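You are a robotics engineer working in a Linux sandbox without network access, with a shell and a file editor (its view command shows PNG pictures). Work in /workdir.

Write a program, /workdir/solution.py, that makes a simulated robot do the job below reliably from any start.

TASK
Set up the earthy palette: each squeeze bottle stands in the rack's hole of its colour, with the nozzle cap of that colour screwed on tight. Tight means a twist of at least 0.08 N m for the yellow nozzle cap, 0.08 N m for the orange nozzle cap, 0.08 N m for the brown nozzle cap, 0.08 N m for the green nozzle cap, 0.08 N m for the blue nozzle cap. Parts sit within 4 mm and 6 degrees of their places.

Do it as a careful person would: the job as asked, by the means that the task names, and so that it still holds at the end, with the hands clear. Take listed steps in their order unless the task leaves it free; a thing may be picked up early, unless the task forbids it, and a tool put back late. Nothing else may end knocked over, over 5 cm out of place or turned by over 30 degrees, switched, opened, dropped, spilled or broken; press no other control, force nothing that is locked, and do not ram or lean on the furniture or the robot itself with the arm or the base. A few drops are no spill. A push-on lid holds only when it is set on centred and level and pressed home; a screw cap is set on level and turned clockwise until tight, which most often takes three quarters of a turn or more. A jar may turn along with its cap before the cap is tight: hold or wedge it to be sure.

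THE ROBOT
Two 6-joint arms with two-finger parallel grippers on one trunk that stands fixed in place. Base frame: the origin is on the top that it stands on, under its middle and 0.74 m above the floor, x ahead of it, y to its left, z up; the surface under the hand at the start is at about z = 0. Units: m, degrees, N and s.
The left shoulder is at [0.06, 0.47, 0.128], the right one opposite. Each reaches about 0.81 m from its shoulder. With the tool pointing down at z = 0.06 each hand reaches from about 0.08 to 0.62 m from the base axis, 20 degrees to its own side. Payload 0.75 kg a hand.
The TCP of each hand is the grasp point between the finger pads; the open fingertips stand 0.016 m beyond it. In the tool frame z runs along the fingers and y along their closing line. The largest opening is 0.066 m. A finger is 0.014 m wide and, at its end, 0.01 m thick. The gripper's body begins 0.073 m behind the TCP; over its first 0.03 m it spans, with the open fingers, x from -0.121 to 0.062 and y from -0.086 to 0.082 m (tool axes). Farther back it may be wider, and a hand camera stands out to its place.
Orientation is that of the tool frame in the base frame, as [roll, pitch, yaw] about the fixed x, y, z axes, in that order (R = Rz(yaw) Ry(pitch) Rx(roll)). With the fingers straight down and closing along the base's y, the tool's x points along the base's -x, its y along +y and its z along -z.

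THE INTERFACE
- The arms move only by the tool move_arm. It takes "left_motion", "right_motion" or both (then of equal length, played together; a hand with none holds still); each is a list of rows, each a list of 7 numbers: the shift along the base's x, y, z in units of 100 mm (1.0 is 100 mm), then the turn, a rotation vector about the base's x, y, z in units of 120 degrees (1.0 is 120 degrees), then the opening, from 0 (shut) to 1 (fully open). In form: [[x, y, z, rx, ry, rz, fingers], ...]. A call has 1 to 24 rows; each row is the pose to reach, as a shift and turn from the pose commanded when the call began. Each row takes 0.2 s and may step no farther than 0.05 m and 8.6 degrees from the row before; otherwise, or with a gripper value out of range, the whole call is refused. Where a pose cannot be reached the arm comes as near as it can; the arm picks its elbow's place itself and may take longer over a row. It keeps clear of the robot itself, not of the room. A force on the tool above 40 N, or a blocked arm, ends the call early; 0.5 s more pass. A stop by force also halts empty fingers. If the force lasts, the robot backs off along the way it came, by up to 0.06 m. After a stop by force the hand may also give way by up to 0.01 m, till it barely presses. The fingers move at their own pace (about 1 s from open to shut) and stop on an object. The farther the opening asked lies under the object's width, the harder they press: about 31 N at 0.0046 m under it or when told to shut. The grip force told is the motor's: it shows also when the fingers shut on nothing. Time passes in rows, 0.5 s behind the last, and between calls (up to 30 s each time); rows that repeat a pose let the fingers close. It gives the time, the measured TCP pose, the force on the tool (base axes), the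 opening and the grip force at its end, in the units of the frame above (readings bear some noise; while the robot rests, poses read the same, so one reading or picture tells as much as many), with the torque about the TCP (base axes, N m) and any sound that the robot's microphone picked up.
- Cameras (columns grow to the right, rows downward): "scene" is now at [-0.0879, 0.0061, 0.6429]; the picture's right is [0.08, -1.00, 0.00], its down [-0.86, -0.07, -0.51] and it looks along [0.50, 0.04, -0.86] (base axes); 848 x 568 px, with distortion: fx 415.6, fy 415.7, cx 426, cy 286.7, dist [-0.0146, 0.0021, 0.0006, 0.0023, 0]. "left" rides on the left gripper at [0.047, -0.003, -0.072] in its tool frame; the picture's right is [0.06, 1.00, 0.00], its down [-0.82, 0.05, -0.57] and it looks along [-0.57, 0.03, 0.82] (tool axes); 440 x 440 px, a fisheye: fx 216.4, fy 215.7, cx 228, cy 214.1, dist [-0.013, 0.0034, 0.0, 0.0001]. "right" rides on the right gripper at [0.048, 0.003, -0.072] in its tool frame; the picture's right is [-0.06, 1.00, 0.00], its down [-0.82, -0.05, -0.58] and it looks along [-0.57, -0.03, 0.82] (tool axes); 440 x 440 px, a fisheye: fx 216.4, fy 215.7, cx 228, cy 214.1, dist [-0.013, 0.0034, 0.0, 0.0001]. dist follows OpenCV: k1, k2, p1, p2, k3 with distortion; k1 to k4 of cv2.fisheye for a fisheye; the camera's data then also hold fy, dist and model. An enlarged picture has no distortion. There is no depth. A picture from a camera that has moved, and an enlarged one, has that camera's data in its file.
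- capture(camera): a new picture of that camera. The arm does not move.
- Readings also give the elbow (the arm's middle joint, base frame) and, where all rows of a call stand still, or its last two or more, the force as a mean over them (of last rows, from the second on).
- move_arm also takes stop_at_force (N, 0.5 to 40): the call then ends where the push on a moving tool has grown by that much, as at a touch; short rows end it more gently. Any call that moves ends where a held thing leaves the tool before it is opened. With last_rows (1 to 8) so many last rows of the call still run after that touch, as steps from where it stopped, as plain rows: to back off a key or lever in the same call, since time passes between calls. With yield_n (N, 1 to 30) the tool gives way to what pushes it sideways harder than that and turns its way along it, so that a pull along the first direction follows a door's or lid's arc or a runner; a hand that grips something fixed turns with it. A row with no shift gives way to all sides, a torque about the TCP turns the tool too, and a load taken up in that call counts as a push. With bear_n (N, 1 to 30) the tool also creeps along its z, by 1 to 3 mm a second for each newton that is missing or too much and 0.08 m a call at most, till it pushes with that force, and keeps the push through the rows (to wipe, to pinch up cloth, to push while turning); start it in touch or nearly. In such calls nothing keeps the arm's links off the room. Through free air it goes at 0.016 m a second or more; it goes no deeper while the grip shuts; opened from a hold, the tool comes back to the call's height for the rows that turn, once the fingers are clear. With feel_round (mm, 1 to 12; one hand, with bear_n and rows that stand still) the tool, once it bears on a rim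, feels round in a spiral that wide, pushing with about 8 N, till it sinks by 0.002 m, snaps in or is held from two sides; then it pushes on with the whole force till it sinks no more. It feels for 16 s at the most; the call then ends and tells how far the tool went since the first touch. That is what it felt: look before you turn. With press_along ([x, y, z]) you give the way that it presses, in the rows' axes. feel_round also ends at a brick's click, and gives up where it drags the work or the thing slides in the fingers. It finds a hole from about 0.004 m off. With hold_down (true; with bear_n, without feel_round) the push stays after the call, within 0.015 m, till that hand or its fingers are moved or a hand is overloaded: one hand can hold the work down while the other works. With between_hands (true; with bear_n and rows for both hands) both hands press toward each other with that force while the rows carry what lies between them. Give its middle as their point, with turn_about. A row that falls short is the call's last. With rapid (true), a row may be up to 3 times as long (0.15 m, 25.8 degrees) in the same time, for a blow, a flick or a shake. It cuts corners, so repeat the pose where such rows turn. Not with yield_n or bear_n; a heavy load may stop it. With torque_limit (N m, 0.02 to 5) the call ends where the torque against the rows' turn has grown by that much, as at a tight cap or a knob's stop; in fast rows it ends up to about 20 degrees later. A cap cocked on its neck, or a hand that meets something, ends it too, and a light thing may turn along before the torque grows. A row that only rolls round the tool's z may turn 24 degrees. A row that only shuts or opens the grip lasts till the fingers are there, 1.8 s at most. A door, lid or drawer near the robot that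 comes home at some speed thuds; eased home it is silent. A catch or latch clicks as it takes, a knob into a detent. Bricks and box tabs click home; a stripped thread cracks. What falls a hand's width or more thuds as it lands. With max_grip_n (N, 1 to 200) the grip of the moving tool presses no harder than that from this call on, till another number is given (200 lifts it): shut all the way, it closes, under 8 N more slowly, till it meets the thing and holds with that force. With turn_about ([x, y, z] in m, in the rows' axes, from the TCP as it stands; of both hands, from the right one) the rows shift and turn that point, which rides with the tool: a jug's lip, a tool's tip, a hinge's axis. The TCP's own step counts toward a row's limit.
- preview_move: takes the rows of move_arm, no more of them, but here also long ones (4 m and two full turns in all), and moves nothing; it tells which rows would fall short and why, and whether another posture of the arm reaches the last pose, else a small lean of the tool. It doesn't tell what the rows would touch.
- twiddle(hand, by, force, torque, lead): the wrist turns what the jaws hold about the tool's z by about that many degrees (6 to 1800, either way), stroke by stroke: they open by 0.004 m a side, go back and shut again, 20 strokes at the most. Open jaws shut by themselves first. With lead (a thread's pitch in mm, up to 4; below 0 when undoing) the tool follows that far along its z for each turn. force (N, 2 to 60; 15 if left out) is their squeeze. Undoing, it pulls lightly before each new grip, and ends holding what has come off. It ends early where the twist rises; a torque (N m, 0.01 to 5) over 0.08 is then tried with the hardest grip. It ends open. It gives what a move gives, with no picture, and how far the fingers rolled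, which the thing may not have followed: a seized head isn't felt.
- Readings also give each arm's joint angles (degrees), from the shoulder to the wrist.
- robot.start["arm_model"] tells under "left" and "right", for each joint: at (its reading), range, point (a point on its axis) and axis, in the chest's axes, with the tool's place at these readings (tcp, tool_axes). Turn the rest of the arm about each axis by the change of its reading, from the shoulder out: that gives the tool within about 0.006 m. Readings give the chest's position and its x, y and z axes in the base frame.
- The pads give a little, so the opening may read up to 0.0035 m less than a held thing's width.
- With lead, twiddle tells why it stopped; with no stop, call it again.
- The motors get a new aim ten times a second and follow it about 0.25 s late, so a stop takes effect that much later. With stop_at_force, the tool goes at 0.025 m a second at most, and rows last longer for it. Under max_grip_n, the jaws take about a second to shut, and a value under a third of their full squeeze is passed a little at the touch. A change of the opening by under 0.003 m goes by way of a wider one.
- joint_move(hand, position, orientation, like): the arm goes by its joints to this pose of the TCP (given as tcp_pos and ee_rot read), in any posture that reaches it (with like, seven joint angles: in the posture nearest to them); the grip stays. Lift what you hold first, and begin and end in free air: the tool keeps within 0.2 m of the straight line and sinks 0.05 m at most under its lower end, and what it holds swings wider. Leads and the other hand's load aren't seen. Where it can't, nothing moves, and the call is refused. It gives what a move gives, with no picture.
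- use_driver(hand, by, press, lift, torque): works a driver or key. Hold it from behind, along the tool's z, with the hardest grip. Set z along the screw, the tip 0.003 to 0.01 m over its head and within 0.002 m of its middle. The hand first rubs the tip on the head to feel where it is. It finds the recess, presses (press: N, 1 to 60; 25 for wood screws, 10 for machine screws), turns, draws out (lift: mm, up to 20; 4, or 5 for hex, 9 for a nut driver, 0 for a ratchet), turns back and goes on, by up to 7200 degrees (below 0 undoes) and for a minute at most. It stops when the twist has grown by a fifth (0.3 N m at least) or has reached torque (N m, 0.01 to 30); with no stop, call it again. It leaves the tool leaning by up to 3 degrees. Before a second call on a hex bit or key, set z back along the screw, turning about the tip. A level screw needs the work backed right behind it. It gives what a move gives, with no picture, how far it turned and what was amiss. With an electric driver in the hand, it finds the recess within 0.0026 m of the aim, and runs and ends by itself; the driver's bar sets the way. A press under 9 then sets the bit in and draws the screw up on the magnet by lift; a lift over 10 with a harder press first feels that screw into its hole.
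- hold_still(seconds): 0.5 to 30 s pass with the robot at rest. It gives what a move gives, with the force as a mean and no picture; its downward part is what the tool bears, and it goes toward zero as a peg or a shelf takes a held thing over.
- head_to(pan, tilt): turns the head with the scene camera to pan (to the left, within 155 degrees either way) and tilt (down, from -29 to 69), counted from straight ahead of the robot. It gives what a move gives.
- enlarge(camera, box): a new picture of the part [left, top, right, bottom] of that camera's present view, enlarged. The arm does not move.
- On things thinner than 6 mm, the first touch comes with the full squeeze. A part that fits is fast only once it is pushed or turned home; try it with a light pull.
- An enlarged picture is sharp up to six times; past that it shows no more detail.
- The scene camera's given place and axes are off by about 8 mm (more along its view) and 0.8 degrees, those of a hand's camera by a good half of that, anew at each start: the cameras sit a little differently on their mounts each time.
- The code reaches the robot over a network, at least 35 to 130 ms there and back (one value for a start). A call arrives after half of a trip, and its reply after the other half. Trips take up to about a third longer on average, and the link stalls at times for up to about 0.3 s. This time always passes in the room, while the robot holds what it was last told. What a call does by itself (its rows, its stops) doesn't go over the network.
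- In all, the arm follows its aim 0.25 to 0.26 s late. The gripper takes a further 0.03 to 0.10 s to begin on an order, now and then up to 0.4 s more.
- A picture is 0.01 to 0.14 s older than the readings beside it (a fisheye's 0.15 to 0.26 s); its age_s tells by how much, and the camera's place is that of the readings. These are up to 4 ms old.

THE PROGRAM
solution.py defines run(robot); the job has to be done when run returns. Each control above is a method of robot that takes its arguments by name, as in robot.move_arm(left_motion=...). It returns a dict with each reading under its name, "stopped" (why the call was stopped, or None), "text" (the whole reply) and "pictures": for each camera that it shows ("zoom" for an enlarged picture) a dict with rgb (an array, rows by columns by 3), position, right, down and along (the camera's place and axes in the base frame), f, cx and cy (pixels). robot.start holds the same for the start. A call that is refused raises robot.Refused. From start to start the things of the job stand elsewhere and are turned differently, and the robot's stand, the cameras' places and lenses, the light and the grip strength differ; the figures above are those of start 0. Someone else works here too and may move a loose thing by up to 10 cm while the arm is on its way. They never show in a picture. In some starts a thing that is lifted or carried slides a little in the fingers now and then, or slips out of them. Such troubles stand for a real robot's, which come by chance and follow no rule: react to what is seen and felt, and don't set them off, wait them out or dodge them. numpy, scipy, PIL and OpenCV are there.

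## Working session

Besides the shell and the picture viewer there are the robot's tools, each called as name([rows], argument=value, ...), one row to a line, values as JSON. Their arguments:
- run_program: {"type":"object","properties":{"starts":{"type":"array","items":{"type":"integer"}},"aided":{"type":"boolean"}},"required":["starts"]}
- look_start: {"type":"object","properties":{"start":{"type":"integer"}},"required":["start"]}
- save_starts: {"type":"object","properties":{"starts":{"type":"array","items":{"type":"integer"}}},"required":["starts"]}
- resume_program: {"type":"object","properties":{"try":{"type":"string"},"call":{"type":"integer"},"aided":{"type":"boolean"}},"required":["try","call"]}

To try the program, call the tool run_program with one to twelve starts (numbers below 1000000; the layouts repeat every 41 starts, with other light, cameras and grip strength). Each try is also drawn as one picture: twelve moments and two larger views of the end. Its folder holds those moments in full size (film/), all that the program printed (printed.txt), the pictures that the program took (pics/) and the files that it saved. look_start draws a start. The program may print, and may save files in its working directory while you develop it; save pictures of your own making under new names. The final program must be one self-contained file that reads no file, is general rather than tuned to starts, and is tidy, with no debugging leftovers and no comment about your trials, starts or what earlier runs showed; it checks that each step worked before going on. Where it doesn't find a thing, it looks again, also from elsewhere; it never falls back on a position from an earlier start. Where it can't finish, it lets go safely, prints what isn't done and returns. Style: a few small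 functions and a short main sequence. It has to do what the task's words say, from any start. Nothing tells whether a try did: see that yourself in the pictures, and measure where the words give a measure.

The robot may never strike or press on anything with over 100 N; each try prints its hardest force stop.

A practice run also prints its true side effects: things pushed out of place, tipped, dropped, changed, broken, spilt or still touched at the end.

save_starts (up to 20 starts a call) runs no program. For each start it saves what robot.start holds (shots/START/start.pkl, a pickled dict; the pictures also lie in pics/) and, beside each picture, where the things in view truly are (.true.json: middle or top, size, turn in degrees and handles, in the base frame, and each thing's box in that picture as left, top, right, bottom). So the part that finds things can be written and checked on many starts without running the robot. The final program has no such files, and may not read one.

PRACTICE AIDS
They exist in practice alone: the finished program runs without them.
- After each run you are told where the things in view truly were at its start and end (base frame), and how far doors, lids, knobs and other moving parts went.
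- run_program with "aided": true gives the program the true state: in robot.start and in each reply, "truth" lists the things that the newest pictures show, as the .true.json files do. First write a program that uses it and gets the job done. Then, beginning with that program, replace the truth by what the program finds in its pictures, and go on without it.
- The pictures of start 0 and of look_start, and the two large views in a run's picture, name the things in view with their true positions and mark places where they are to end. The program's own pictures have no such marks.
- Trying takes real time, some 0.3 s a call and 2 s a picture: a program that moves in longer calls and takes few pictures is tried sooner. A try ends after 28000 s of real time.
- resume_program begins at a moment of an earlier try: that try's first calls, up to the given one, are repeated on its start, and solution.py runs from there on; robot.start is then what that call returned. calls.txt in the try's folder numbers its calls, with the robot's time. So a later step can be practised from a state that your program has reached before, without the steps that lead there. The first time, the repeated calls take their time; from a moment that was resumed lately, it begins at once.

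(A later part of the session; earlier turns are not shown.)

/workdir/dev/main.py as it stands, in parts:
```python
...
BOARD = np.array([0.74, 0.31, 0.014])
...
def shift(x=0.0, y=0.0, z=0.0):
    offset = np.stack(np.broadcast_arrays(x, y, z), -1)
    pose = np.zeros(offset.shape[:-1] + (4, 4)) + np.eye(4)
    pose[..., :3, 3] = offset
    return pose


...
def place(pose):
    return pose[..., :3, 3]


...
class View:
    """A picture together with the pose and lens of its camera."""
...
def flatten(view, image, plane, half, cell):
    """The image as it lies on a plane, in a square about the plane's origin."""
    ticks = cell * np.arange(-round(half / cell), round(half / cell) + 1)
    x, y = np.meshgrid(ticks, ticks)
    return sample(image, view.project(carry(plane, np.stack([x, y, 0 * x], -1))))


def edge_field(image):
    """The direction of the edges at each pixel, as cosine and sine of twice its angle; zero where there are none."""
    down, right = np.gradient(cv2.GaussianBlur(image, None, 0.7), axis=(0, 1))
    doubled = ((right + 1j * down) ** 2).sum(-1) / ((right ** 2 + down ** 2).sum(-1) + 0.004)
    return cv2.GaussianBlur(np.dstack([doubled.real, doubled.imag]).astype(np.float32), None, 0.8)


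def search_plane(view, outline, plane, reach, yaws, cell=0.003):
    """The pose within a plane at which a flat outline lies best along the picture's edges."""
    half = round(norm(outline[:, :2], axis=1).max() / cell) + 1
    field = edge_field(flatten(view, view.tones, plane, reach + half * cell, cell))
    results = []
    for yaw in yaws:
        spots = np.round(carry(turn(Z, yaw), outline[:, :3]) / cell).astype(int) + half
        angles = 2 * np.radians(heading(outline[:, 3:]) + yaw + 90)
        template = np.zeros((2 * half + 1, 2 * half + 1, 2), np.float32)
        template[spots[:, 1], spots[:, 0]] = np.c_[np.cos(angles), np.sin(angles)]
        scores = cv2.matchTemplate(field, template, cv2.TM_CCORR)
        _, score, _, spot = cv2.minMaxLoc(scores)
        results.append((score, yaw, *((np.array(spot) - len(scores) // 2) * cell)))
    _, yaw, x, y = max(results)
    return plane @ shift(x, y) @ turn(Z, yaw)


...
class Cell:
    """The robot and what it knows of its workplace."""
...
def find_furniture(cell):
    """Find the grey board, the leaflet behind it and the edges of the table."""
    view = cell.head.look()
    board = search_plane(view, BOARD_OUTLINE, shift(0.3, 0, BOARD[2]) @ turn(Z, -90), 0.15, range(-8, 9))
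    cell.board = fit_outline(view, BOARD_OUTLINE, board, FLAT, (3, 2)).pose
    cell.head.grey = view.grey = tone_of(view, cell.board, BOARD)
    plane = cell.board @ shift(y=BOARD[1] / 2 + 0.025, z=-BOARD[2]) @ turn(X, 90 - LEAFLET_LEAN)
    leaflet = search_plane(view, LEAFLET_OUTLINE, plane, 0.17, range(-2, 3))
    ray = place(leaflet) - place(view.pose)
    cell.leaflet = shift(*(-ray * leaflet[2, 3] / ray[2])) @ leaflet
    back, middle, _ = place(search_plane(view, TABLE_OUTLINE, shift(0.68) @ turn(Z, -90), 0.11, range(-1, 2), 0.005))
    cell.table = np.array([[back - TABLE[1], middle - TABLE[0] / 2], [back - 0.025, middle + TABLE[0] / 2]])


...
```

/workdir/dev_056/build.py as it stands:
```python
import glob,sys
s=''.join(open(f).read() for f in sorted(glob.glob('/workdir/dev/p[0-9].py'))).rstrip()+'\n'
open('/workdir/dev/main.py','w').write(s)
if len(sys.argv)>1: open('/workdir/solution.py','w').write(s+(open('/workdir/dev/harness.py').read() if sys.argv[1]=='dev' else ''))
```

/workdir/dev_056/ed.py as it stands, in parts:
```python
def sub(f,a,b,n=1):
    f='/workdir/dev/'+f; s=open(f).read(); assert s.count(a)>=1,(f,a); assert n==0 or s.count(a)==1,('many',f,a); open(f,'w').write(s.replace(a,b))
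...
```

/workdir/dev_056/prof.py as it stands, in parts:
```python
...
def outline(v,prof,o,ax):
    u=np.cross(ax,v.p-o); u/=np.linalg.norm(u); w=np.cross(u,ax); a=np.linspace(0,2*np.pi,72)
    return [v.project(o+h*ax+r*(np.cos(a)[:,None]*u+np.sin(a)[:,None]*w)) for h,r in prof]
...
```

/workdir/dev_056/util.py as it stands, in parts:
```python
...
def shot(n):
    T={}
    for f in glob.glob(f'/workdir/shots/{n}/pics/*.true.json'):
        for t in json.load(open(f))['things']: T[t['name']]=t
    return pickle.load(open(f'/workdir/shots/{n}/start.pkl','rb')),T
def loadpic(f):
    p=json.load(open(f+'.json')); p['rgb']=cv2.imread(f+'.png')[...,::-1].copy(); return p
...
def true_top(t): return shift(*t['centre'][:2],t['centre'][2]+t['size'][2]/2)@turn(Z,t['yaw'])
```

```bash
cd /workdir/dev; cp main.py main_057.py; cat > e26.py <<'E'
from ed import *
sub('p2.py','''    """The pose within a plane at which a flat outline lies best along the picture's edges."""
    half = round(norm(outline[:, :2], axis=1).max() / cell) + 1
    field = edge_field(flatten(view, view.tones, plane, reach + half * cell, cell))
    results = []
''','''    """The pose within a plane at which a flat outline lies best along the picture's edges; the reach in y may be less."""
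    half, cut = round(norm(outline[:, :2], axis=1).max() / cell) + 1, round(np.ptp(reach) / cell)
    field = edge_field(flatten(view, view.tones, plane, np.max(reach) + half * cell, cell))
    field, results = field[cut:len(field) - cut], []
''')
sub('p2.py','''*((np.array(spot) - len(scores) // 2) * cell)))''','''*((spot - np.array(scores.shape[::-1]) // 2) * cell)))''')
sub('p5.py','''shift(y=BOARD[1] / 2 + 0.025, z=-BOARD[2])''','''shift(y=BOARD[1] / 2 + 0.03, z=-BOARD[2])''')
sub('p5.py','''LEAFLET_OUTLINE, plane, 0.17, range''','''LEAFLET_OUTLINE, plane, (0.17, 0.018), range''')
E
python e26.py; python build.py; cat > t57.py <<'E'
from util import *
import main, main_057, re, sys
rows=[]
for n in range(41):
    st,T=shot(n)
    if 'palette leaflet' in T and 'bottle work board' in T:
        d=place(inv(true_top(T['bottle work board']))@shift(*T['palette leaflet']['centre'])); rows.append([d[0],d[1]-.155-.0965,T['palette leaflet']['yaw']-T['bottle work board']['yaw']])
rows=np.array(rows); print(len(rows),'lateral, gap, yaw: min',rows.min(0)*[1e3,1e3,1],'max',rows.max(0)*[1e3,1e3,1])
TR={n:shot(n)[1] for n in range(41)}
errs=[]
for d in sorted(glob.glob('/workdir/runs/0[345]*_start*')):
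    if int(d.split('/')[-1][:3])<38: continue
    n=int(d.split('start')[1])%41; T=TR[n]
    fs=sorted(glob.glob(d+'/pics/*_scene.png'))
    if len(fs)<4 or 'palette leaflet' not in T or 'bottle work board' not in T: continue
    pic=loadpic(fs[3][:-4]); out=[]
    for M in (main_057,main):
        class Hd:
            @staticmethod
            def look(): return M.View(pic)
        c=M.Cell.__new__(M.Cell); c.head=Hd; M.find_furniture(c)
        e=(place(c.leaflet)-place(c.board)-(np.array(T['palette leaflet']['centre'])-T['bottle work board']['centre']))[:2]*1e3+[96.5,0]; out.append(e)
    errs.append(np.ravel(out))
    if np.abs(out).max()>15: print(d[-14:],n,'f %.0f'%pic['f'],out[0],out[1],flush=True)
errs=np.array(errs); print(len(errs),np.median(errs,0),np.abs(errs).max(0))
E
OMP_NUM_THREADS=1 timeout 570 python t57.py
```

```text
38 lateral, gap, yaw: min [-45.95  16.5   -2.  ] max [148.14  44.94   4.  ]
ns/038_start29 29 f 329 [22.25  8.69] [23.16  8.59]
ns/039_start47 6 f 363 [12.37 -3.36] [17.39 -3.29]
ns/040_start45 4 f 335 [18.04  5.83] [19.17  6.  ]
ns/040_start53 12 f 451 [-32.26   7.76] [-31.09   5.47]
ns/041_start51 10 f 386 [15.74  2.87] [20.78  2.86]
ns/041_start59 18 f 378 [15.52  6.76] [16.66  7.11]
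ns/041_start69 28 f 398 [ 22.07 -10.62] [ 23.15 -10.41]
s/042_start106 24 f 336 [17.   -3.31] [17.9  -3.42]
s/042_start126 3 f 364 [17.47  7.69] [18.4   7.89]
ns/042_start88 6 f 340 [ 27.94 -14.1 ] [ 29.08 -14.12]
ns/042_start93 11 f 441 [-20.78   4.35] [11.83  6.08]
s/043_start101 19 f 437 [18.3  4.7] [19.4   4.55]
s/043_start131 8 f 452 [  8.38 -22.03] [  5.36 -22.26]
s/044_start131 8 f 452 [  8.38 -22.  ] [  9.35 -22.13]
s/047_start502 10 f 450 [19.54  4.69] [20.86  1.66]
s/047_start508 16 f 392 [ 13.59 -16.14] [ 18.64 -13.08]
ns/048_start33 33 f 433 [-164.46   -9.71] [14.42  9.42]
ns/048_start35 35 f 406 [25.52 18.58] [-13.81  20.  ]
s/053_start550 17 f 392 [11.11 -1.99] [16.15 -1.91]
s/054_start588 14 f 442 [-22.55 -10.88] [  1.31 -18.88]
s/054_start591 17 f 429 [23.1   4.48] [24.19  4.49]
s/055_start617 2 f 383 [ 30.66 -11.38] [23.15 -8.69]
s/055_start629 14 f 390 [16.48  7.64] [17.47  7.45]
s/055_start632 17 f 336 [19.15  3.58] [20.25  0.49]
s/056_start588 14 f 442 [-22.55 -10.88] [  1.31 -18.87]
s/056_start591 17 f 429 [23.09  7.54] [24.19  4.48]
s/057_start585 11 f 438 [-87.12  13.55] [28.6  13.26]
s/057_start598 24 f 432 [-23.    -8.24] [-21.88  -8.41]
132 [7.08 1.55 8.5  1.66] [164.46  22.03  31.09  22.26]
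```

```bash
cd /workdir/dev && ls && cat build.py && wc -l p*.py
```

```text
__pycache__
an1.py
an2.py
an3.py
an4.py
an5.py
an6.py
bench.py
build.py
c131.pkl
cal13.pkl
cal15.pkl
cols.pkl
dbg.py
e1.py
e10.py
e11.py
e12.py
e13.py
e14.py
e15.py
e16.py
e17.py
e18.py
e19.py
e2.py
e20.py
e21.py
e22.py
e23.py
e24.py
e25.py
e26.py
e3.py
e4.py
e5.py
e6.py
e7.py
e8.py
e9.py
ed.py
exp1.py
fake.py
fitdims.py
furn.pkl
h42.pkl
h44.pkl
h45.pkl
harness.py
kin.py
lying.txt
main.py
main_057.py
main_old.py
mo.py
mo2.py
mo3.py
mont.py
moves_all.pkl
p1.py
p2.py
p3.py
p4.py
p5.py
p6.py
p7.py
p8.py
p9.py
prof.py
reach.py
s1.out
s2.out
scen.py
scen2.py
scen3.py
selfc.pkl
sn.py
sv.py
sv2.py
sv3.py
sv4.py
sv5.py
t1.py
t10.py
t11.py
t12.py
t13.py
t14.py
t15.py
t16.py
t17.py
t18.py
t19.py
t2.py
t20.py
t21.py
t22.py
t23.py
t24.py
t25.py
t26.py
t27.py
t28.py
t29.py
t3.py
t30.py
t31.py
t32.py
t33.py
t34.py
t35.py
t36.py
t37.py
t38.py
t39.py
t4.py
t40.py
t41.py
t42.py
t43.py
t44.py
t45.py
t46.py
t47.py
t48.py
t49.py
t5.py
t50.py
t51.py
t52.py
t53.py
t54.py
t55.py
t56.py
t57.py
t6.out
t6.py
t6_a.out
t6_b.out
t6_new_a.out
t6_new_b.out
t6_old_a.out
t6_old_b.out
t7.py
t8.py
t9.py
util.py
vis.py
x13.pkl
x15.pkl
yaws.pkl
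import glob,sys
s=''.join(open(f).read() for f in sorted(glob.glob('/workdir/dev/p[0-9].py'))).rstrip()+'\n'
open('/workdir/dev/main.py','w').write(s)
if len(sys.argv)>1: open('/workdir/solution.py','w').write(s+(open('/workdir/dev/harness.py').read() if sys.argv[1]=='dev' else ''))
  203 p1.py
  182 p2.py
   91 p3.py
  189 p4.py
  218 p5.py
  134 p6.py
  226 p7.py
  321 p8.py
  103 p9.py
   22 prof.py
 1689 total
```

```bash
cd /workdir/dev && python build.py final && cat /workdir/solution.py | sed -n 1,480p
```

```text
"""Set up the earthy palette: every bottle into its hole, then every cap screwed on tight.

Lengths are in metres, angles in degrees. A pose is a 4x4 matrix in the base frame; most
functions take stacks of them. A bottle's or cap's pose has its origin at the foot, z along the axis.
"""
import time
from collections import namedtuple
from contextlib import suppress
from functools import cached_property
from itertools import cycle

import cv2
import numpy as np
from numpy.linalg import inv, norm
from scipy.optimize import least_squares, linear_sum_assignment
from scipy.spatial.distance import cdist
from scipy.spatial.transform import Rotation

X, Y, Z = range(3)
UP = np.array([0.0, 0.0, 1.0])

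COLOURS = ("yellow", "orange", "brown", "green", "blue")

# profile: corners as (height, radius); bore: the rim of the opening; painted: how many corners bear the colour;
# pinch: the height at which it is held; overlap: how far it slips into or over its place;
# rests: the leans at which it stays put, the steadiest last.
Shape = namedtuple("Shape", "name profile bore painted radius length pinch overlap rests")
BOTTLE = Shape("bottle", ((0, 0.017), (0.0025, 0.0199), (0.0733, 0.0199), (0.0869, 0.0102), (0.1021, 0.0102)),
               (0.1021, 0.0085), 4, 0.02, 0.102, 0.056, 0.026, (0, 90))
CAP = Shape("cap", ((0, 0.0142), (0.016, 0.0142), (0.017, 0.0126), (0.017, 0.007), (0.0455, 0.0018)),
            (0, 0.011), 5, 0.014, 0.046, 0.012, 0.008, (0, 90, 113))
Thing = namedtuple("Thing", "colour shape")

TABLE = np.array([1.25, 0.7])  # it has walls behind it and on its right
BOARD = np.array([0.74, 0.31, 0.014])
RACK = np.array([0.33, 0.082, 0.034])
LEAFLET, LEAFLET_LEAN = np.array([0.42, 0.3]), 28
HOLES_X, HOLE_Y, HOLE_RADIUS = 0.064 * np.arange(-2, 3), 0.007, 0.0207
LABEL, LABEL_Y = np.array([0.046, 0.018]), -0.029


class Setback(Exception):
    """A step did not work out; the scene has to be looked at anew."""


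# ---------------------------------------------------------------- geometry

def shift(x=0.0, y=0.0, z=0.0):
    offset = np.stack(np.broadcast_arrays(x, y, z), -1)
    pose = np.zeros(offset.shape[:-1] + (4, 4)) + np.eye(4)
    pose[..., :3, 3] = offset
    return pose


def turn(axis, angle):
    i, j, angle = (axis + 1) % 3, (axis + 2) % 3, np.radians(angle)
    pose = np.zeros(angle.shape + (4, 4)) + np.eye(4)
    pose[..., i, i] = pose[..., j, j] = np.cos(angle)
    pose[..., j, i], pose[..., i, j] = np.sin(angle), -np.sin(angle)
    return pose


def nudge(step):
    """The pose made of a shift and a rotation vector."""
    pose = shift(*step[:3])
    pose[:3, :3] = Rotation.from_rotvec(step[3:], degrees=True).as_matrix()
    return pose


def step_between(start, end):
    """Shift and rotation vector, in base axes, that lead from one pose to another."""
    rotation = Rotation.from_matrix(end[..., :3, :3] @ start[..., :3, :3].swapaxes(-1, -2))
    return np.concatenate([place(end) - place(start), rotation.as_rotvec(degrees=True)], -1)


def place(pose):
    return pose[..., :3, 3]


def carry(pose, points):
    return points @ pose[..., :3, :3].swapaxes(-1, -2) + pose[..., None, :3, 3]


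def unit(vectors):
    return vectors / (norm(vectors, axis=-1, keepdims=True) + 1e-12)


def heading(vector):
    return np.degrees(np.arctan2(vector[..., 1], vector[..., 0]))


def tilt_of(pose):
    return np.degrees(np.arccos(np.clip(pose[..., 2, 2], -1, 1)))


def grid(*ranges):
    """Every combination of the values, as one flat array for each range."""
    return [values.ravel() for values in np.meshgrid(*ranges, indexing="ij")]


# ---------------------------------------------------------------- kinematics

SIDES = {"left": 1, "right": -1}
UPPER_ARM, FOREARM, HAND, REACH = np.array([0.06, 0.0, 0.3]), 0.3, 0.1997, 0.596
PINCH, FINGERTIP = 0.008, 0.016  # beyond the TCP
# Joints: waist, shoulder, elbow, forearm roll, wrist pitch, wrist twist.
LIMITS = np.array([[-130, -70, 31, -140, 15, -168], [130, 65, 170, 140, 120, 168]])


def shoulder_of(side):
    return np.array([0.06, 0.47 * SIDES[side], 0.128])


def links(side, joints):
    """Poses of the upper arm, the forearm and the tool."""
    waist, shoulder, elbow, roll, pitch, twist = np.moveaxis(joints, -1, 0)
    upper = shift(*shoulder_of(side)) @ turn(Z, waist) @ turn(Y, shoulder)
    fore = upper @ shift(*UPPER_ARM) @ turn(Y, elbow - 90)
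    wrist = fore @ shift(FOREARM) @ turn(X, roll) @ turn(Y, pitch) @ turn(X, twist)
    return upper, fore, wrist @ turn(Y, 90) @ shift(z=HAND)


def tool_at(side, joints):
    return links(side, joints)[2]


def joints_for(side, tool):
    """Joint angles for a tool pose; NaN where it is out of reach."""
    wrist = place(tool @ shift(z=-HAND)) - shoulder_of(side)
    reach, upper, kink = norm(wrist, axis=-1), norm(UPPER_ARM), np.arctan2(UPPER_ARM[0], UPPER_ARM[2])
    with np.errstate(invalid="ignore"):
        opening = np.arccos((upper ** 2 + reach ** 2 - FOREARM ** 2) / (2 * upper * reach))
        shoulder = np.degrees(np.arccos(wrist[..., 2] / reach) - opening - kink)
        elbow = np.degrees(np.arccos((reach ** 2 - upper ** 2 - FOREARM ** 2) / (2 * upper * FOREARM)) + kink)
        rest = turn(Y, 90 - shoulder - elbow) @ turn(Z, -heading(wrist)) @ tool @ turn(Y, -90)
        hand = np.degrees([np.arctan2(rest[..., 1, 0], -rest[..., 2, 0]), np.arccos(rest[..., 0, 0]),
                           np.arctan2(rest[..., 0, 1], rest[..., 0, 2])])
    return np.stack([heading(wrist), shoulder, elbow, *hand], -1)


def friction(side, joints):
    """How far each joint trails its command; the shoulder's share grows with the lever of the arm's weight."""
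    lever = norm((place(tool_at(side, joints) @ shift(z=-0.1)) - shoulder_of(side))[:2])
    return np.array([0.13, 0.3 + 1.8 * lever, 0.43, 0.16, 0.22, 0.17])


def allowed(joints):
    return ((joints >= LIMITS[0]) & (joints <= LIMITS[1])).all(-1)


def within_reach(side, tool):
    """The pose leaned about the TCP, if need be, until the arm reaches it."""
    out, back = place(tool) - shoulder_of(side), -tool[..., :3, 2]
    far, axis = norm(out, axis=-1), unit(np.cross(out, back))
    least = np.arccos(np.clip((REACH ** 2 - far ** 2 - HAND ** 2) / (2 * far * HAND), -1, 1))
    given = np.arccos(np.clip((unit(out) * back).sum(-1), -1, 1))
    lean = Rotation.from_rotvec((axis * np.maximum(least - given, 0)[..., None]).reshape(-1, 3)).as_matrix()
    leaned = tool.copy()
    leaned[..., :3, :3] = lean.reshape(far.shape + (3, 3)) @ tool[..., :3, :3]
    return leaned


def hand_pose(point, yaw, tilt=0.0):
    """The tool pinching at a point with its closing line level, leaning about that line."""
    return shift(*np.moveaxis(point, -1, 0)) @ turn(Z, yaw) @ turn(Y, np.add(tilt, 180)) @ shift(z=-PINCH)


def above(tool, height):
    """The tool drawn back upwards, square to its closing line."""
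    way = unit(UP - tool[..., 2:3, 1] * tool[..., :3, 1]) * np.expand_dims(height, -1)
    return shift(*np.moveaxis(way, -1, 0)) @ tool


def hand_balls(width):
    """The hand as balls (x, y, z, radius) in the tool frame."""
    balls = [(-0.088, 0, -0.113, 0.038), (-0.05, 0, -0.125, 0.025), (0.05, 0, -0.081, 0.018),
             (0, 0, -0.145, 0.04), (0, 0, -0.2, 0.045)]
    balls += [(x, y, -0.092, 0.026) for x in (-0.018, 0.012) for y in np.linspace(-0.064, 0.064, 5)]
    for z, half, radius in ((14, 7, 2), (9, 9, 3), (2, 12, 4.5), (-8, 15, 7), (-22, 20, 10), (-40, 26, 13), (-58, 30, 14)):
        balls += [(x * (half - radius) / 1000, y * (width / 2 + radius / 1000), z / 1000, radius / 1000)
                  for x in (-1, 1) for y in (-1, 1)]
    return np.array(balls)


def thing_balls(shape):
    heights = np.arange(0.7 * shape.radius, shape.length, 0.009)
    return np.c_[np.outer(heights, UP), np.interp(heights, *np.transpose(shape.profile))]


def moved_balls(pose, balls):
    centres = carry(pose, balls[:, :3])
    return np.concatenate([centres, np.broadcast_to(balls[:, 3:], centres.shape[:-1] + (1,))], -1)


FINGERS = slice(15, None)
UPPER_BALLS = np.array([(0, 0, z, 0.04) for z in (0.18, 0.24, 0.3)] + [(*UPPER_ARM, 0.06)])
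FORE_BALLS = np.array([(x, 0, 0, 0.05) for x in np.arange(0.05, FOREARM, 0.05)])


def arm_balls(side, joints, hand):
    return np.concatenate([moved_balls(*pair) for pair in zip(links(side, joints), (UPPER_BALLS, FORE_BALLS, hand))], -2)


# ---------------------------------------------------------------- pictures and edges

# Log ratios (red to green, green to blue), against grey: the five COLOURS, then grey things and wood.
TINTS = (((0.19, 0.7), (0.22, 1.0), (0.27, 1.4)), ((0.52, 0.5), (0.62, 0.75), (0.72, 1.15)),
         ((0.22, 0.08), (0.33, 0.22), (0.38, 0.42)), ((-0.2, 0.4), (-0.42, 0.62)), ((-0.12, -0.3), (-0.33, -0.52)),
         ((0, 0), (0.05, 0.1)), ((0.13, 0.28), (0.17, 0.4)))
GREY, WOOD = 5, 6


def tint_gaps(rgb, grey):
    """How far colours lie from each entry of TINTS."""
    tones = np.log(rgb * grey.mean() / grey + 6)
    warm, sallow = tones[..., 0] - tones[..., 1], tones[..., 1] - tones[..., 2]
    return np.array([np.min([4 * (warm - u) ** 2 + (sallow - v) ** 2 for u, v in tints], 0) for tints in TINTS])


class View:
    """A picture together with the pose and lens of its camera."""

    def __init__(self, picture, grey=(1, 1, 1)):
        self.rgb, self.grey = np.asarray(picture["rgb"], np.float32), np.float32(grey)
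        self.tones, self.light = np.log(self.rgb + 10), (self.rgb / 255) ** 2.2  # blur is even only in the light itself
        self.pose = shift(*picture["position"])
        self.pose[:3, :3] = Rotation.from_matrix(np.array([picture[k] for k in ("right", "down", "along")]).T).as_matrix()
        self.focal = np.array([picture["f"], picture.get("fy", picture["f"])])
        self.centre = np.array([picture["cx"], picture["cy"]])
        self.size = np.array(self.rgb.shape[1::-1])
        self.fisheye, self.lens = picture.get("model") == "fisheye", picture.get("dist", np.zeros(4))
        self.given, self.reading = self.pose, None
        self.in_front = self.blockers = np.zeros((0, 4))  # balls that hide what is behind them

    def project(self, points, pose=None):
        local = carry(inv(self.pose if pose is None else pose), points)
        flat = local[..., :2] / np.maximum(local[..., 2:], 1e-3)
        square = (flat ** 2).sum(-1, keepdims=True)
        if self.fisheye:
            angle = np.arctan(np.sqrt(square))
            flat = unit(flat) * angle * np.polyval([*self.lens[::-1], 1], angle ** 2)
        else:
            skew = np.array([self.lens[3], self.lens[2]])
            flat = flat * (np.polyval([self.lens[1], self.lens[0], 1], square) + 2 * (flat @ skew)[..., None]) + square * skew
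        return flat * self.focal + self.centre

    @cached_property
    def paints(self):
        """For each pixel, the index in TINTS of the nearest colour."""
        return tint_gaps(cv2.GaussianBlur(self.rgb, None, 0.6), self.grey).argmin(0).astype(np.uint8)

    def shows(self, index):
        return (self.paints == index).astype(np.float32)

    def erase(self, points):
        """Take no notice of the colours within the hull of some points."""
        points = points[unit(points - place(self.pose)) @ self.pose[:3, 2] > 0.3]
        if len(points):
            cv2.fillConvexPoly(self.paints, cv2.convexHull(np.int32(self.project(points).round())), len(TINTS))

    def block(self, balls):
        """Reckon with these balls besides those that are always in front."""
        self.blockers = np.vstack([self.in_front, balls])

    def sees(self, points):
        """Whether points lie in the picture and behind none of the blocking balls."""
        pixels, rays, balls = self.project(points), points - place(self.pose), self.blockers[:, :3] - place(self.pose)
        along = np.clip(unit(rays) @ balls.T, 0, norm(rays, axis=1)[:, None])
        hidden = norm(along[..., None] * unit(rays)[:, None] - balls, axis=-1) < self.blockers[:, 3] + 0.003
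        lit = not self.fisheye or norm(pixels - self.centre, axis=1) < 0.48 * self.size[0]
        return ((pixels > 4) & (pixels < self.size - 5)).all(1) & ~hidden.any(1) & lit


def sample(image, pixels):
    """Image values at a 2-D array of pixel positions."""
    return cv2.remap(image, pixels.astype(np.float32), None, cv2.INTER_LINEAR, borderMode=cv2.BORDER_REPLICATE)


def find_edges(view, image, outline, reach):
    """The strongest edge across each outline point: its pixel, its normal and whether there is one."""
    pixels = view.project(outline[:, :3])
    along = unit(view.project(outline[:, :3] + 1e-4 * outline[:, 3:]) - pixels)
    across, steps = along[:, ::-1] * [1, -1], np.arange(-reach - 1.5, reach + 1.6, 0.5)
    lines = pixels[:, None] + steps[:, None] * across[:, None]
    profile = sum(sample(image, lines + side * along[:, None]) for side in (-1, 0, 1)) / 3
    slope, steps = norm((profile[:, 4:] - profile[:, :-4]) / (profile.mean(1, keepdims=True) + 0.008), axis=-1), steps[2:-2]
    best = np.clip((slope * np.exp(-0.5 * (steps / reach) ** 2)).argmax(1), 1, len(steps) - 2)
    before, peak, after = (slope[np.arange(len(best)), best + k] for k in (-1, 0, 1))
    offset = steps[best] + 0.5 * np.clip((before - after) / (2 * (before - 2 * peak + after) - 1e-6), -1, 1)
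    return pixels + offset[:, None] * across, across, (peak > 0.17) & (peak >= before) & (peak >= after)


Fit = namedtuple("Fit", "pose share weight")


def best_of(fits):
    return max(fits, key=lambda fit: fit.share)


def moved_outline(pose, outline):
    return np.c_[carry(pose, outline[:, :3]), outline[:, 3:] @ pose[:3, :3].T]


def fit_outline(view, outline, pose, spread, reaches, axes=None, image=None):
    """Move a pose until its outline lies on the picture's edges, searching ever fewer pixels to each side.

    The outline holds points and tangents in the thing's own frame, or is a function of the eye's place that gives them.
    spread is how far the pose may be off, along and about the axes. The fit's share is the part of the outline
    that is matched; its weight is the inverse of the doubt that is left.
    """
    axes = pose if axes is None else axes
    start, step = inv(axes) @ pose, np.zeros(6)
    for reach in reaches:
        shown = outline(place(inv(pose) @ view.pose)) if callable(outline) else outline
        shown = shown[view.sees(carry(pose, shown[:, :3]))]
        if len(shown) < 20:
            return Fit(pose, 0.0, np.zeros((6, 6)))
        pixels, normals, found = find_edges(view, view.light if image is None else image, moved_outline(pose, shown), reach)

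        def misses(trial):
            points = carry(axes @ nudge(trial * spread) @ start, shown[:, :3])
            return ((view.project(points) - pixels) * normals).sum(1)[found]

        scale = max(reach / 4, 0.5)
        result = least_squares(lambda trial: np.r_[np.arcsinh(3 * misses(trial) / scale) / 3, trial], step, max_nfev=15)
        step, pose = result.x, axes @ nudge(result.x * spread) @ start
    return Fit(pose, (np.abs(misses(step)) < reach / 2).sum() / len(shown), np.linalg.qr(result.jac)[1] / spread)


def rectangle(width, depth, x=0.0, y=0.0, pitch=0.008):
    """Points and tangents round a rectangle."""
    along, across = (np.arange(pitch / 2, length, pitch) - length / 2 for length in (width, depth))
    rows = [(x + t, y + side * depth / 2, 0, 1, 0, 0) for side in (-1, 1) for t in along]
    rows += [(x + side * width / 2, y + t, 0, 0, 1, 0) for side in (-1, 1) for t in across]
    return np.array(rows)


def circle(radius, x=0.0, y=0.0, z=0.0, count=24):
    angle = np.arange(count) * 2 * np.pi / count
    cos, sin = np.cos(angle), np.sin(angle)
    return np.c_[x + radius * cos, y + radius * sin, z + 0 * cos, -sin, cos, 0 * cos]


RACK_OUTLINE = np.vstack([rectangle(*RACK[:2])] + [circle(HOLE_RADIUS, x, HOLE_Y) for x in HOLES_X]
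                         + [rectangle(*LABEL, x, LABEL_Y, 0.006) for x in HOLES_X])
TABLE_OUTLINE = np.array([row for row in rectangle(*TABLE, y=-TABLE[1] / 2) if row[1] > -0.6])
BOARD_OUTLINE = rectangle(*BOARD[:2], pitch=0.01)
LEAFLET_OUTLINE = rectangle(*LEAFLET, y=LEAFLET[1] / 2)


def flatten(view, image, plane, half, cell):
    """The image as it lies on a plane, in a square about the plane's origin."""
    ticks = cell * np.arange(-round(half / cell), round(half / cell) + 1)
    x, y = np.meshgrid(ticks, ticks)
    return sample(image, view.project(carry(plane, np.stack([x, y, 0 * x], -1))))


def edge_field(image):
    """The direction of the edges at each pixel, as cosine and sine of twice its angle; zero where there are none."""
    down, right = np.gradient(cv2.GaussianBlur(image, None, 0.7), axis=(0, 1))
    doubled = ((right + 1j * down) ** 2).sum(-1) / ((right ** 2 + down ** 2).sum(-1) + 0.004)
    return cv2.GaussianBlur(np.dstack([doubled.real, doubled.imag]).astype(np.float32), None, 0.8)


def search_plane(view, outline, plane, reach, yaws, cell=0.003):
    """The pose within a plane at which a flat outline lies best along the picture's edges; the reach in y may be less."""
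    half, cut = round(norm(outline[:, :2], axis=1).max() / cell) + 1, round(np.ptp(reach) / cell)
    field = edge_field(flatten(view, view.tones, plane, np.max(reach) + half * cell, cell))
    field, results = field[cut:len(field) - cut], []
    for yaw in yaws:
        spots = np.round(carry(turn(Z, yaw), outline[:, :3]) / cell).astype(int) + half
        angles = 2 * np.radians(heading(outline[:, 3:]) + yaw + 90)
        template = np.zeros((2 * half + 1, 2 * half + 1, 2), np.float32)
        template[spots[:, 1], spots[:, 0]] = np.c_[np.cos(angles), np.sin(angles)]
        scores = cv2.matchTemplate(field, template, cv2.TM_CCORR)
        _, score, _, spot = cv2.minMaxLoc(scores)
        results.append((score, yaw, *((spot - np.array(scores.shape[::-1]) // 2) * cell)))
    _, yaw, x, y = max(results)
    return plane @ shift(x, y) @ turn(Z, yaw)


FREE = np.array([0.02, 0.02, 0.02, 4, 4, 4])
FLAT = np.array([0.02, 0.02, 1e-5, 1e-3, 1e-3, 4])


# ---------------------------------------------------------------- bottles and caps in pictures

def round_outline(shape, eye):
    """The rims and flanks of a bottle or cap that show as edges from a point of view."""
    heights, radii = np.transpose([(0, 0), *shape.profile, (shape.profile[-1][0], 0)])
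    rise, flare = np.diff(heights), np.diff(radii)
    rows = [circle(shape.bore[1], z=shape.bore[0], count=40)] if abs(eye[2] - shape.bore[0]) > 0.4 * norm(eye[:2]) else []
    for corner in range(1, len(radii) - 1):
        rim = circle(radii[corner], z=heights[corner], count=int(4000 * radii[corner]))
        below, above = (rise[face] * (unit(rim[:, :2]) @ eye[:2] - radii[face]) > flare[face] * (eye[2] - heights[face])
                        for face in (corner - 1, corner))
        rows.append(rim[(below != above) | (below & (corner == shape.painted < len(shape.profile)))])
    for face in np.flatnonzero(rise):
        cos = (radii[face] + flare[face] / rise[face] * (eye[2] - heights[face])) / norm(eye[:2])
        for angle in np.radians(heading(eye)) + np.arccos(cos) * np.array([-1, 1]) if abs(cos) < 1 else ():
            start = np.array([radii[face] * np.cos(angle), radii[face] * np.sin(angle), heights[face]])
            line = np.array([flare[face] * np.cos(angle), flare[face] * np.sin(angle), rise[face]])
            parts = np.linspace(0, 1, int(norm(np.cross(line, unit(eye - start))) / 0.0015) + 2)[1:-1, None]
            rows.append(np.c_[start + parts * line, unit(line) + 0 * parts])
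    rows = np.vstack(rows)
    rays = rows[:, None, :3] + np.arange(0.002, 0.1, 0.002)[:, None] * unit(eye - rows[:, None, :3])
    inside = norm(rays[..., :2], axis=-1) < np.interp(rays[..., 2], heights[1:-1], radii[1:-1], 0, 0) - 0.0002
    return rows[~inside.any(1)]


def resting(shape, point, yaw, lean):
    """The pose of a thing that leans towards a heading and touches the level of a point with its middle above it."""
    heights, radii = np.transpose(shape.profile)
    angle = np.radians(lean)[..., None]
    height = (radii * np.abs(np.sin(angle)) - (heights - shape.length / 2) * np.cos(angle)).max(-1)
    return shift(*np.moveaxis(point, -1, 0)) @ shift(z=height) @ turn(Z, yaw) @ turn(Y, lean) @ shift(z=-shape.length / 2)


def middle_of(shape, pose):
    return place(pose @ shift(z=shape.length / 2))


def silhouette(shape, rings, tilt, size):
    """What to expect at each pixel: the colour, no background (less so on faces seen at a glance, which mirror), edges."""
    mask, (rise, flare) = np.zeros((size, size, 3), np.float32), np.diff(shape.profile, axis=0).T
    facing = np.maximum(np.cos(np.arctan2(rise, -flare) - np.radians(tilt)), 0.4)
    for face in range(len(rise))[::1 if tilt < 90 else -1]:
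        weights = (1, 1, -0.7 * facing[face] ** 2) if face + 1 < shape.painted else (0, 1, 0)
        cv2.fillConvexPoly(mask, cv2.convexHull(np.vstack(rings[face:face + 2])), weights, shift=4)
    if tilt < 35:
        cv2.fillConvexPoly(mask, rings[-1], (1, 1, 0), shift=4)
    return np.dstack([mask[..., 0], mask[..., 2], edge_field(mask[..., :2])])


def match_colour(view, thing, poses, reach, cell=0.001):
    """Slide the silhouette of each pose across the line of sight to where it suits the picture best.

    Gives, best first, (merit, share of the silhouette that has the colour, pose moved there).
    """
    shape, middle = thing.shape, middle_of(thing.shape, poses[0])
    ray = place(view.pose) - middle
    plane = shift(*middle) @ turn(Z, heading(ray)) @ turn(Y, np.degrees(np.arccos(unit(ray)[2])))
    rims = np.array([circle(radius, z=height)[:, :3] for height, radius in (*shape.profile, shape.bore)])
    rims = carry((inv(plane) @ poses)[:, None], rims)
    rims = rims[..., :2] / np.maximum(1 - rims[..., 2:] / norm(ray), 0.3) / cell
    half, results = int(np.abs(rims).max()) + 3, []
    colour, background, tones = (flatten(view, image, plane, reach + half * cell, cell) for image in
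                                 (view.shows(COLOURS.index(thing.colour)), view.shows(GREY) + view.shows(WOOD), view.tones))
    flat = np.dstack([colour, background, edge_field(tones)])
    for pose, rings in zip(poses, np.int32((rims + half) * 16)):
        template = silhouette(shape, rings, tilt_of(inv(plane) @ pose), 2 * half + 1)
        _, merit, _, (x, y) = cv2.minMaxLoc(cv2.matchTemplate(flat, template, cv2.TM_CCORR))
        share = (flat[y:y + len(template), x:x + len(template)] * template)[..., :2].sum() / template[..., 0].sum()
        results.append((merit, share, shift(*plane[:3, :2] @ (np.array([x, y]) + half - len(flat) // 2) * cell) @ pose))
    return sorted(results, key=lambda result: -result[0])


def fit_thing(view, thing, pose, spread, axes=np.eye(4)):
    """Refine the pose of a bottle or cap on its edges; spread is given along and about the axes, at its middle."""
    middle = middle_of(thing.shape, pose)
    millimetre = norm(view.project(middle + np.eye(3) / 1000) - view.project(middle[None])) / np.sqrt(2)
    paint = cv2.GaussianBlur(view.shows(COLOURS.index(thing.colour)), None, 0.8)
    axes = shift(*(middle - place(axes))) @ axes
    for image, reaches in ((np.dstack([view.light, paint + 0.1]), (3, 2)), (view.light, (1.2, 0.8))):
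        fit = fit_outline(view, lambda eye: round_outline(thing.shape, eye), pose, np.array(spread),
                          [max(reach * millimetre, 2) for reach in reaches], axes, image)
        pose = fit.pose
    return fit


def slid_to_height(shape, pose, eye, height):
    """The pose moved along the line of sight until its middle is at a height."""
    ray = middle_of(shape, pose) - eye
    return shift(*(ray * ((height - eye[2]) / ray[2] - 1))) @ pose


# ---------------------------------------------------------------- cameras and arms

class Camera:
    """A camera whose true pose differs from the given one by errors that calibration finds."""
```

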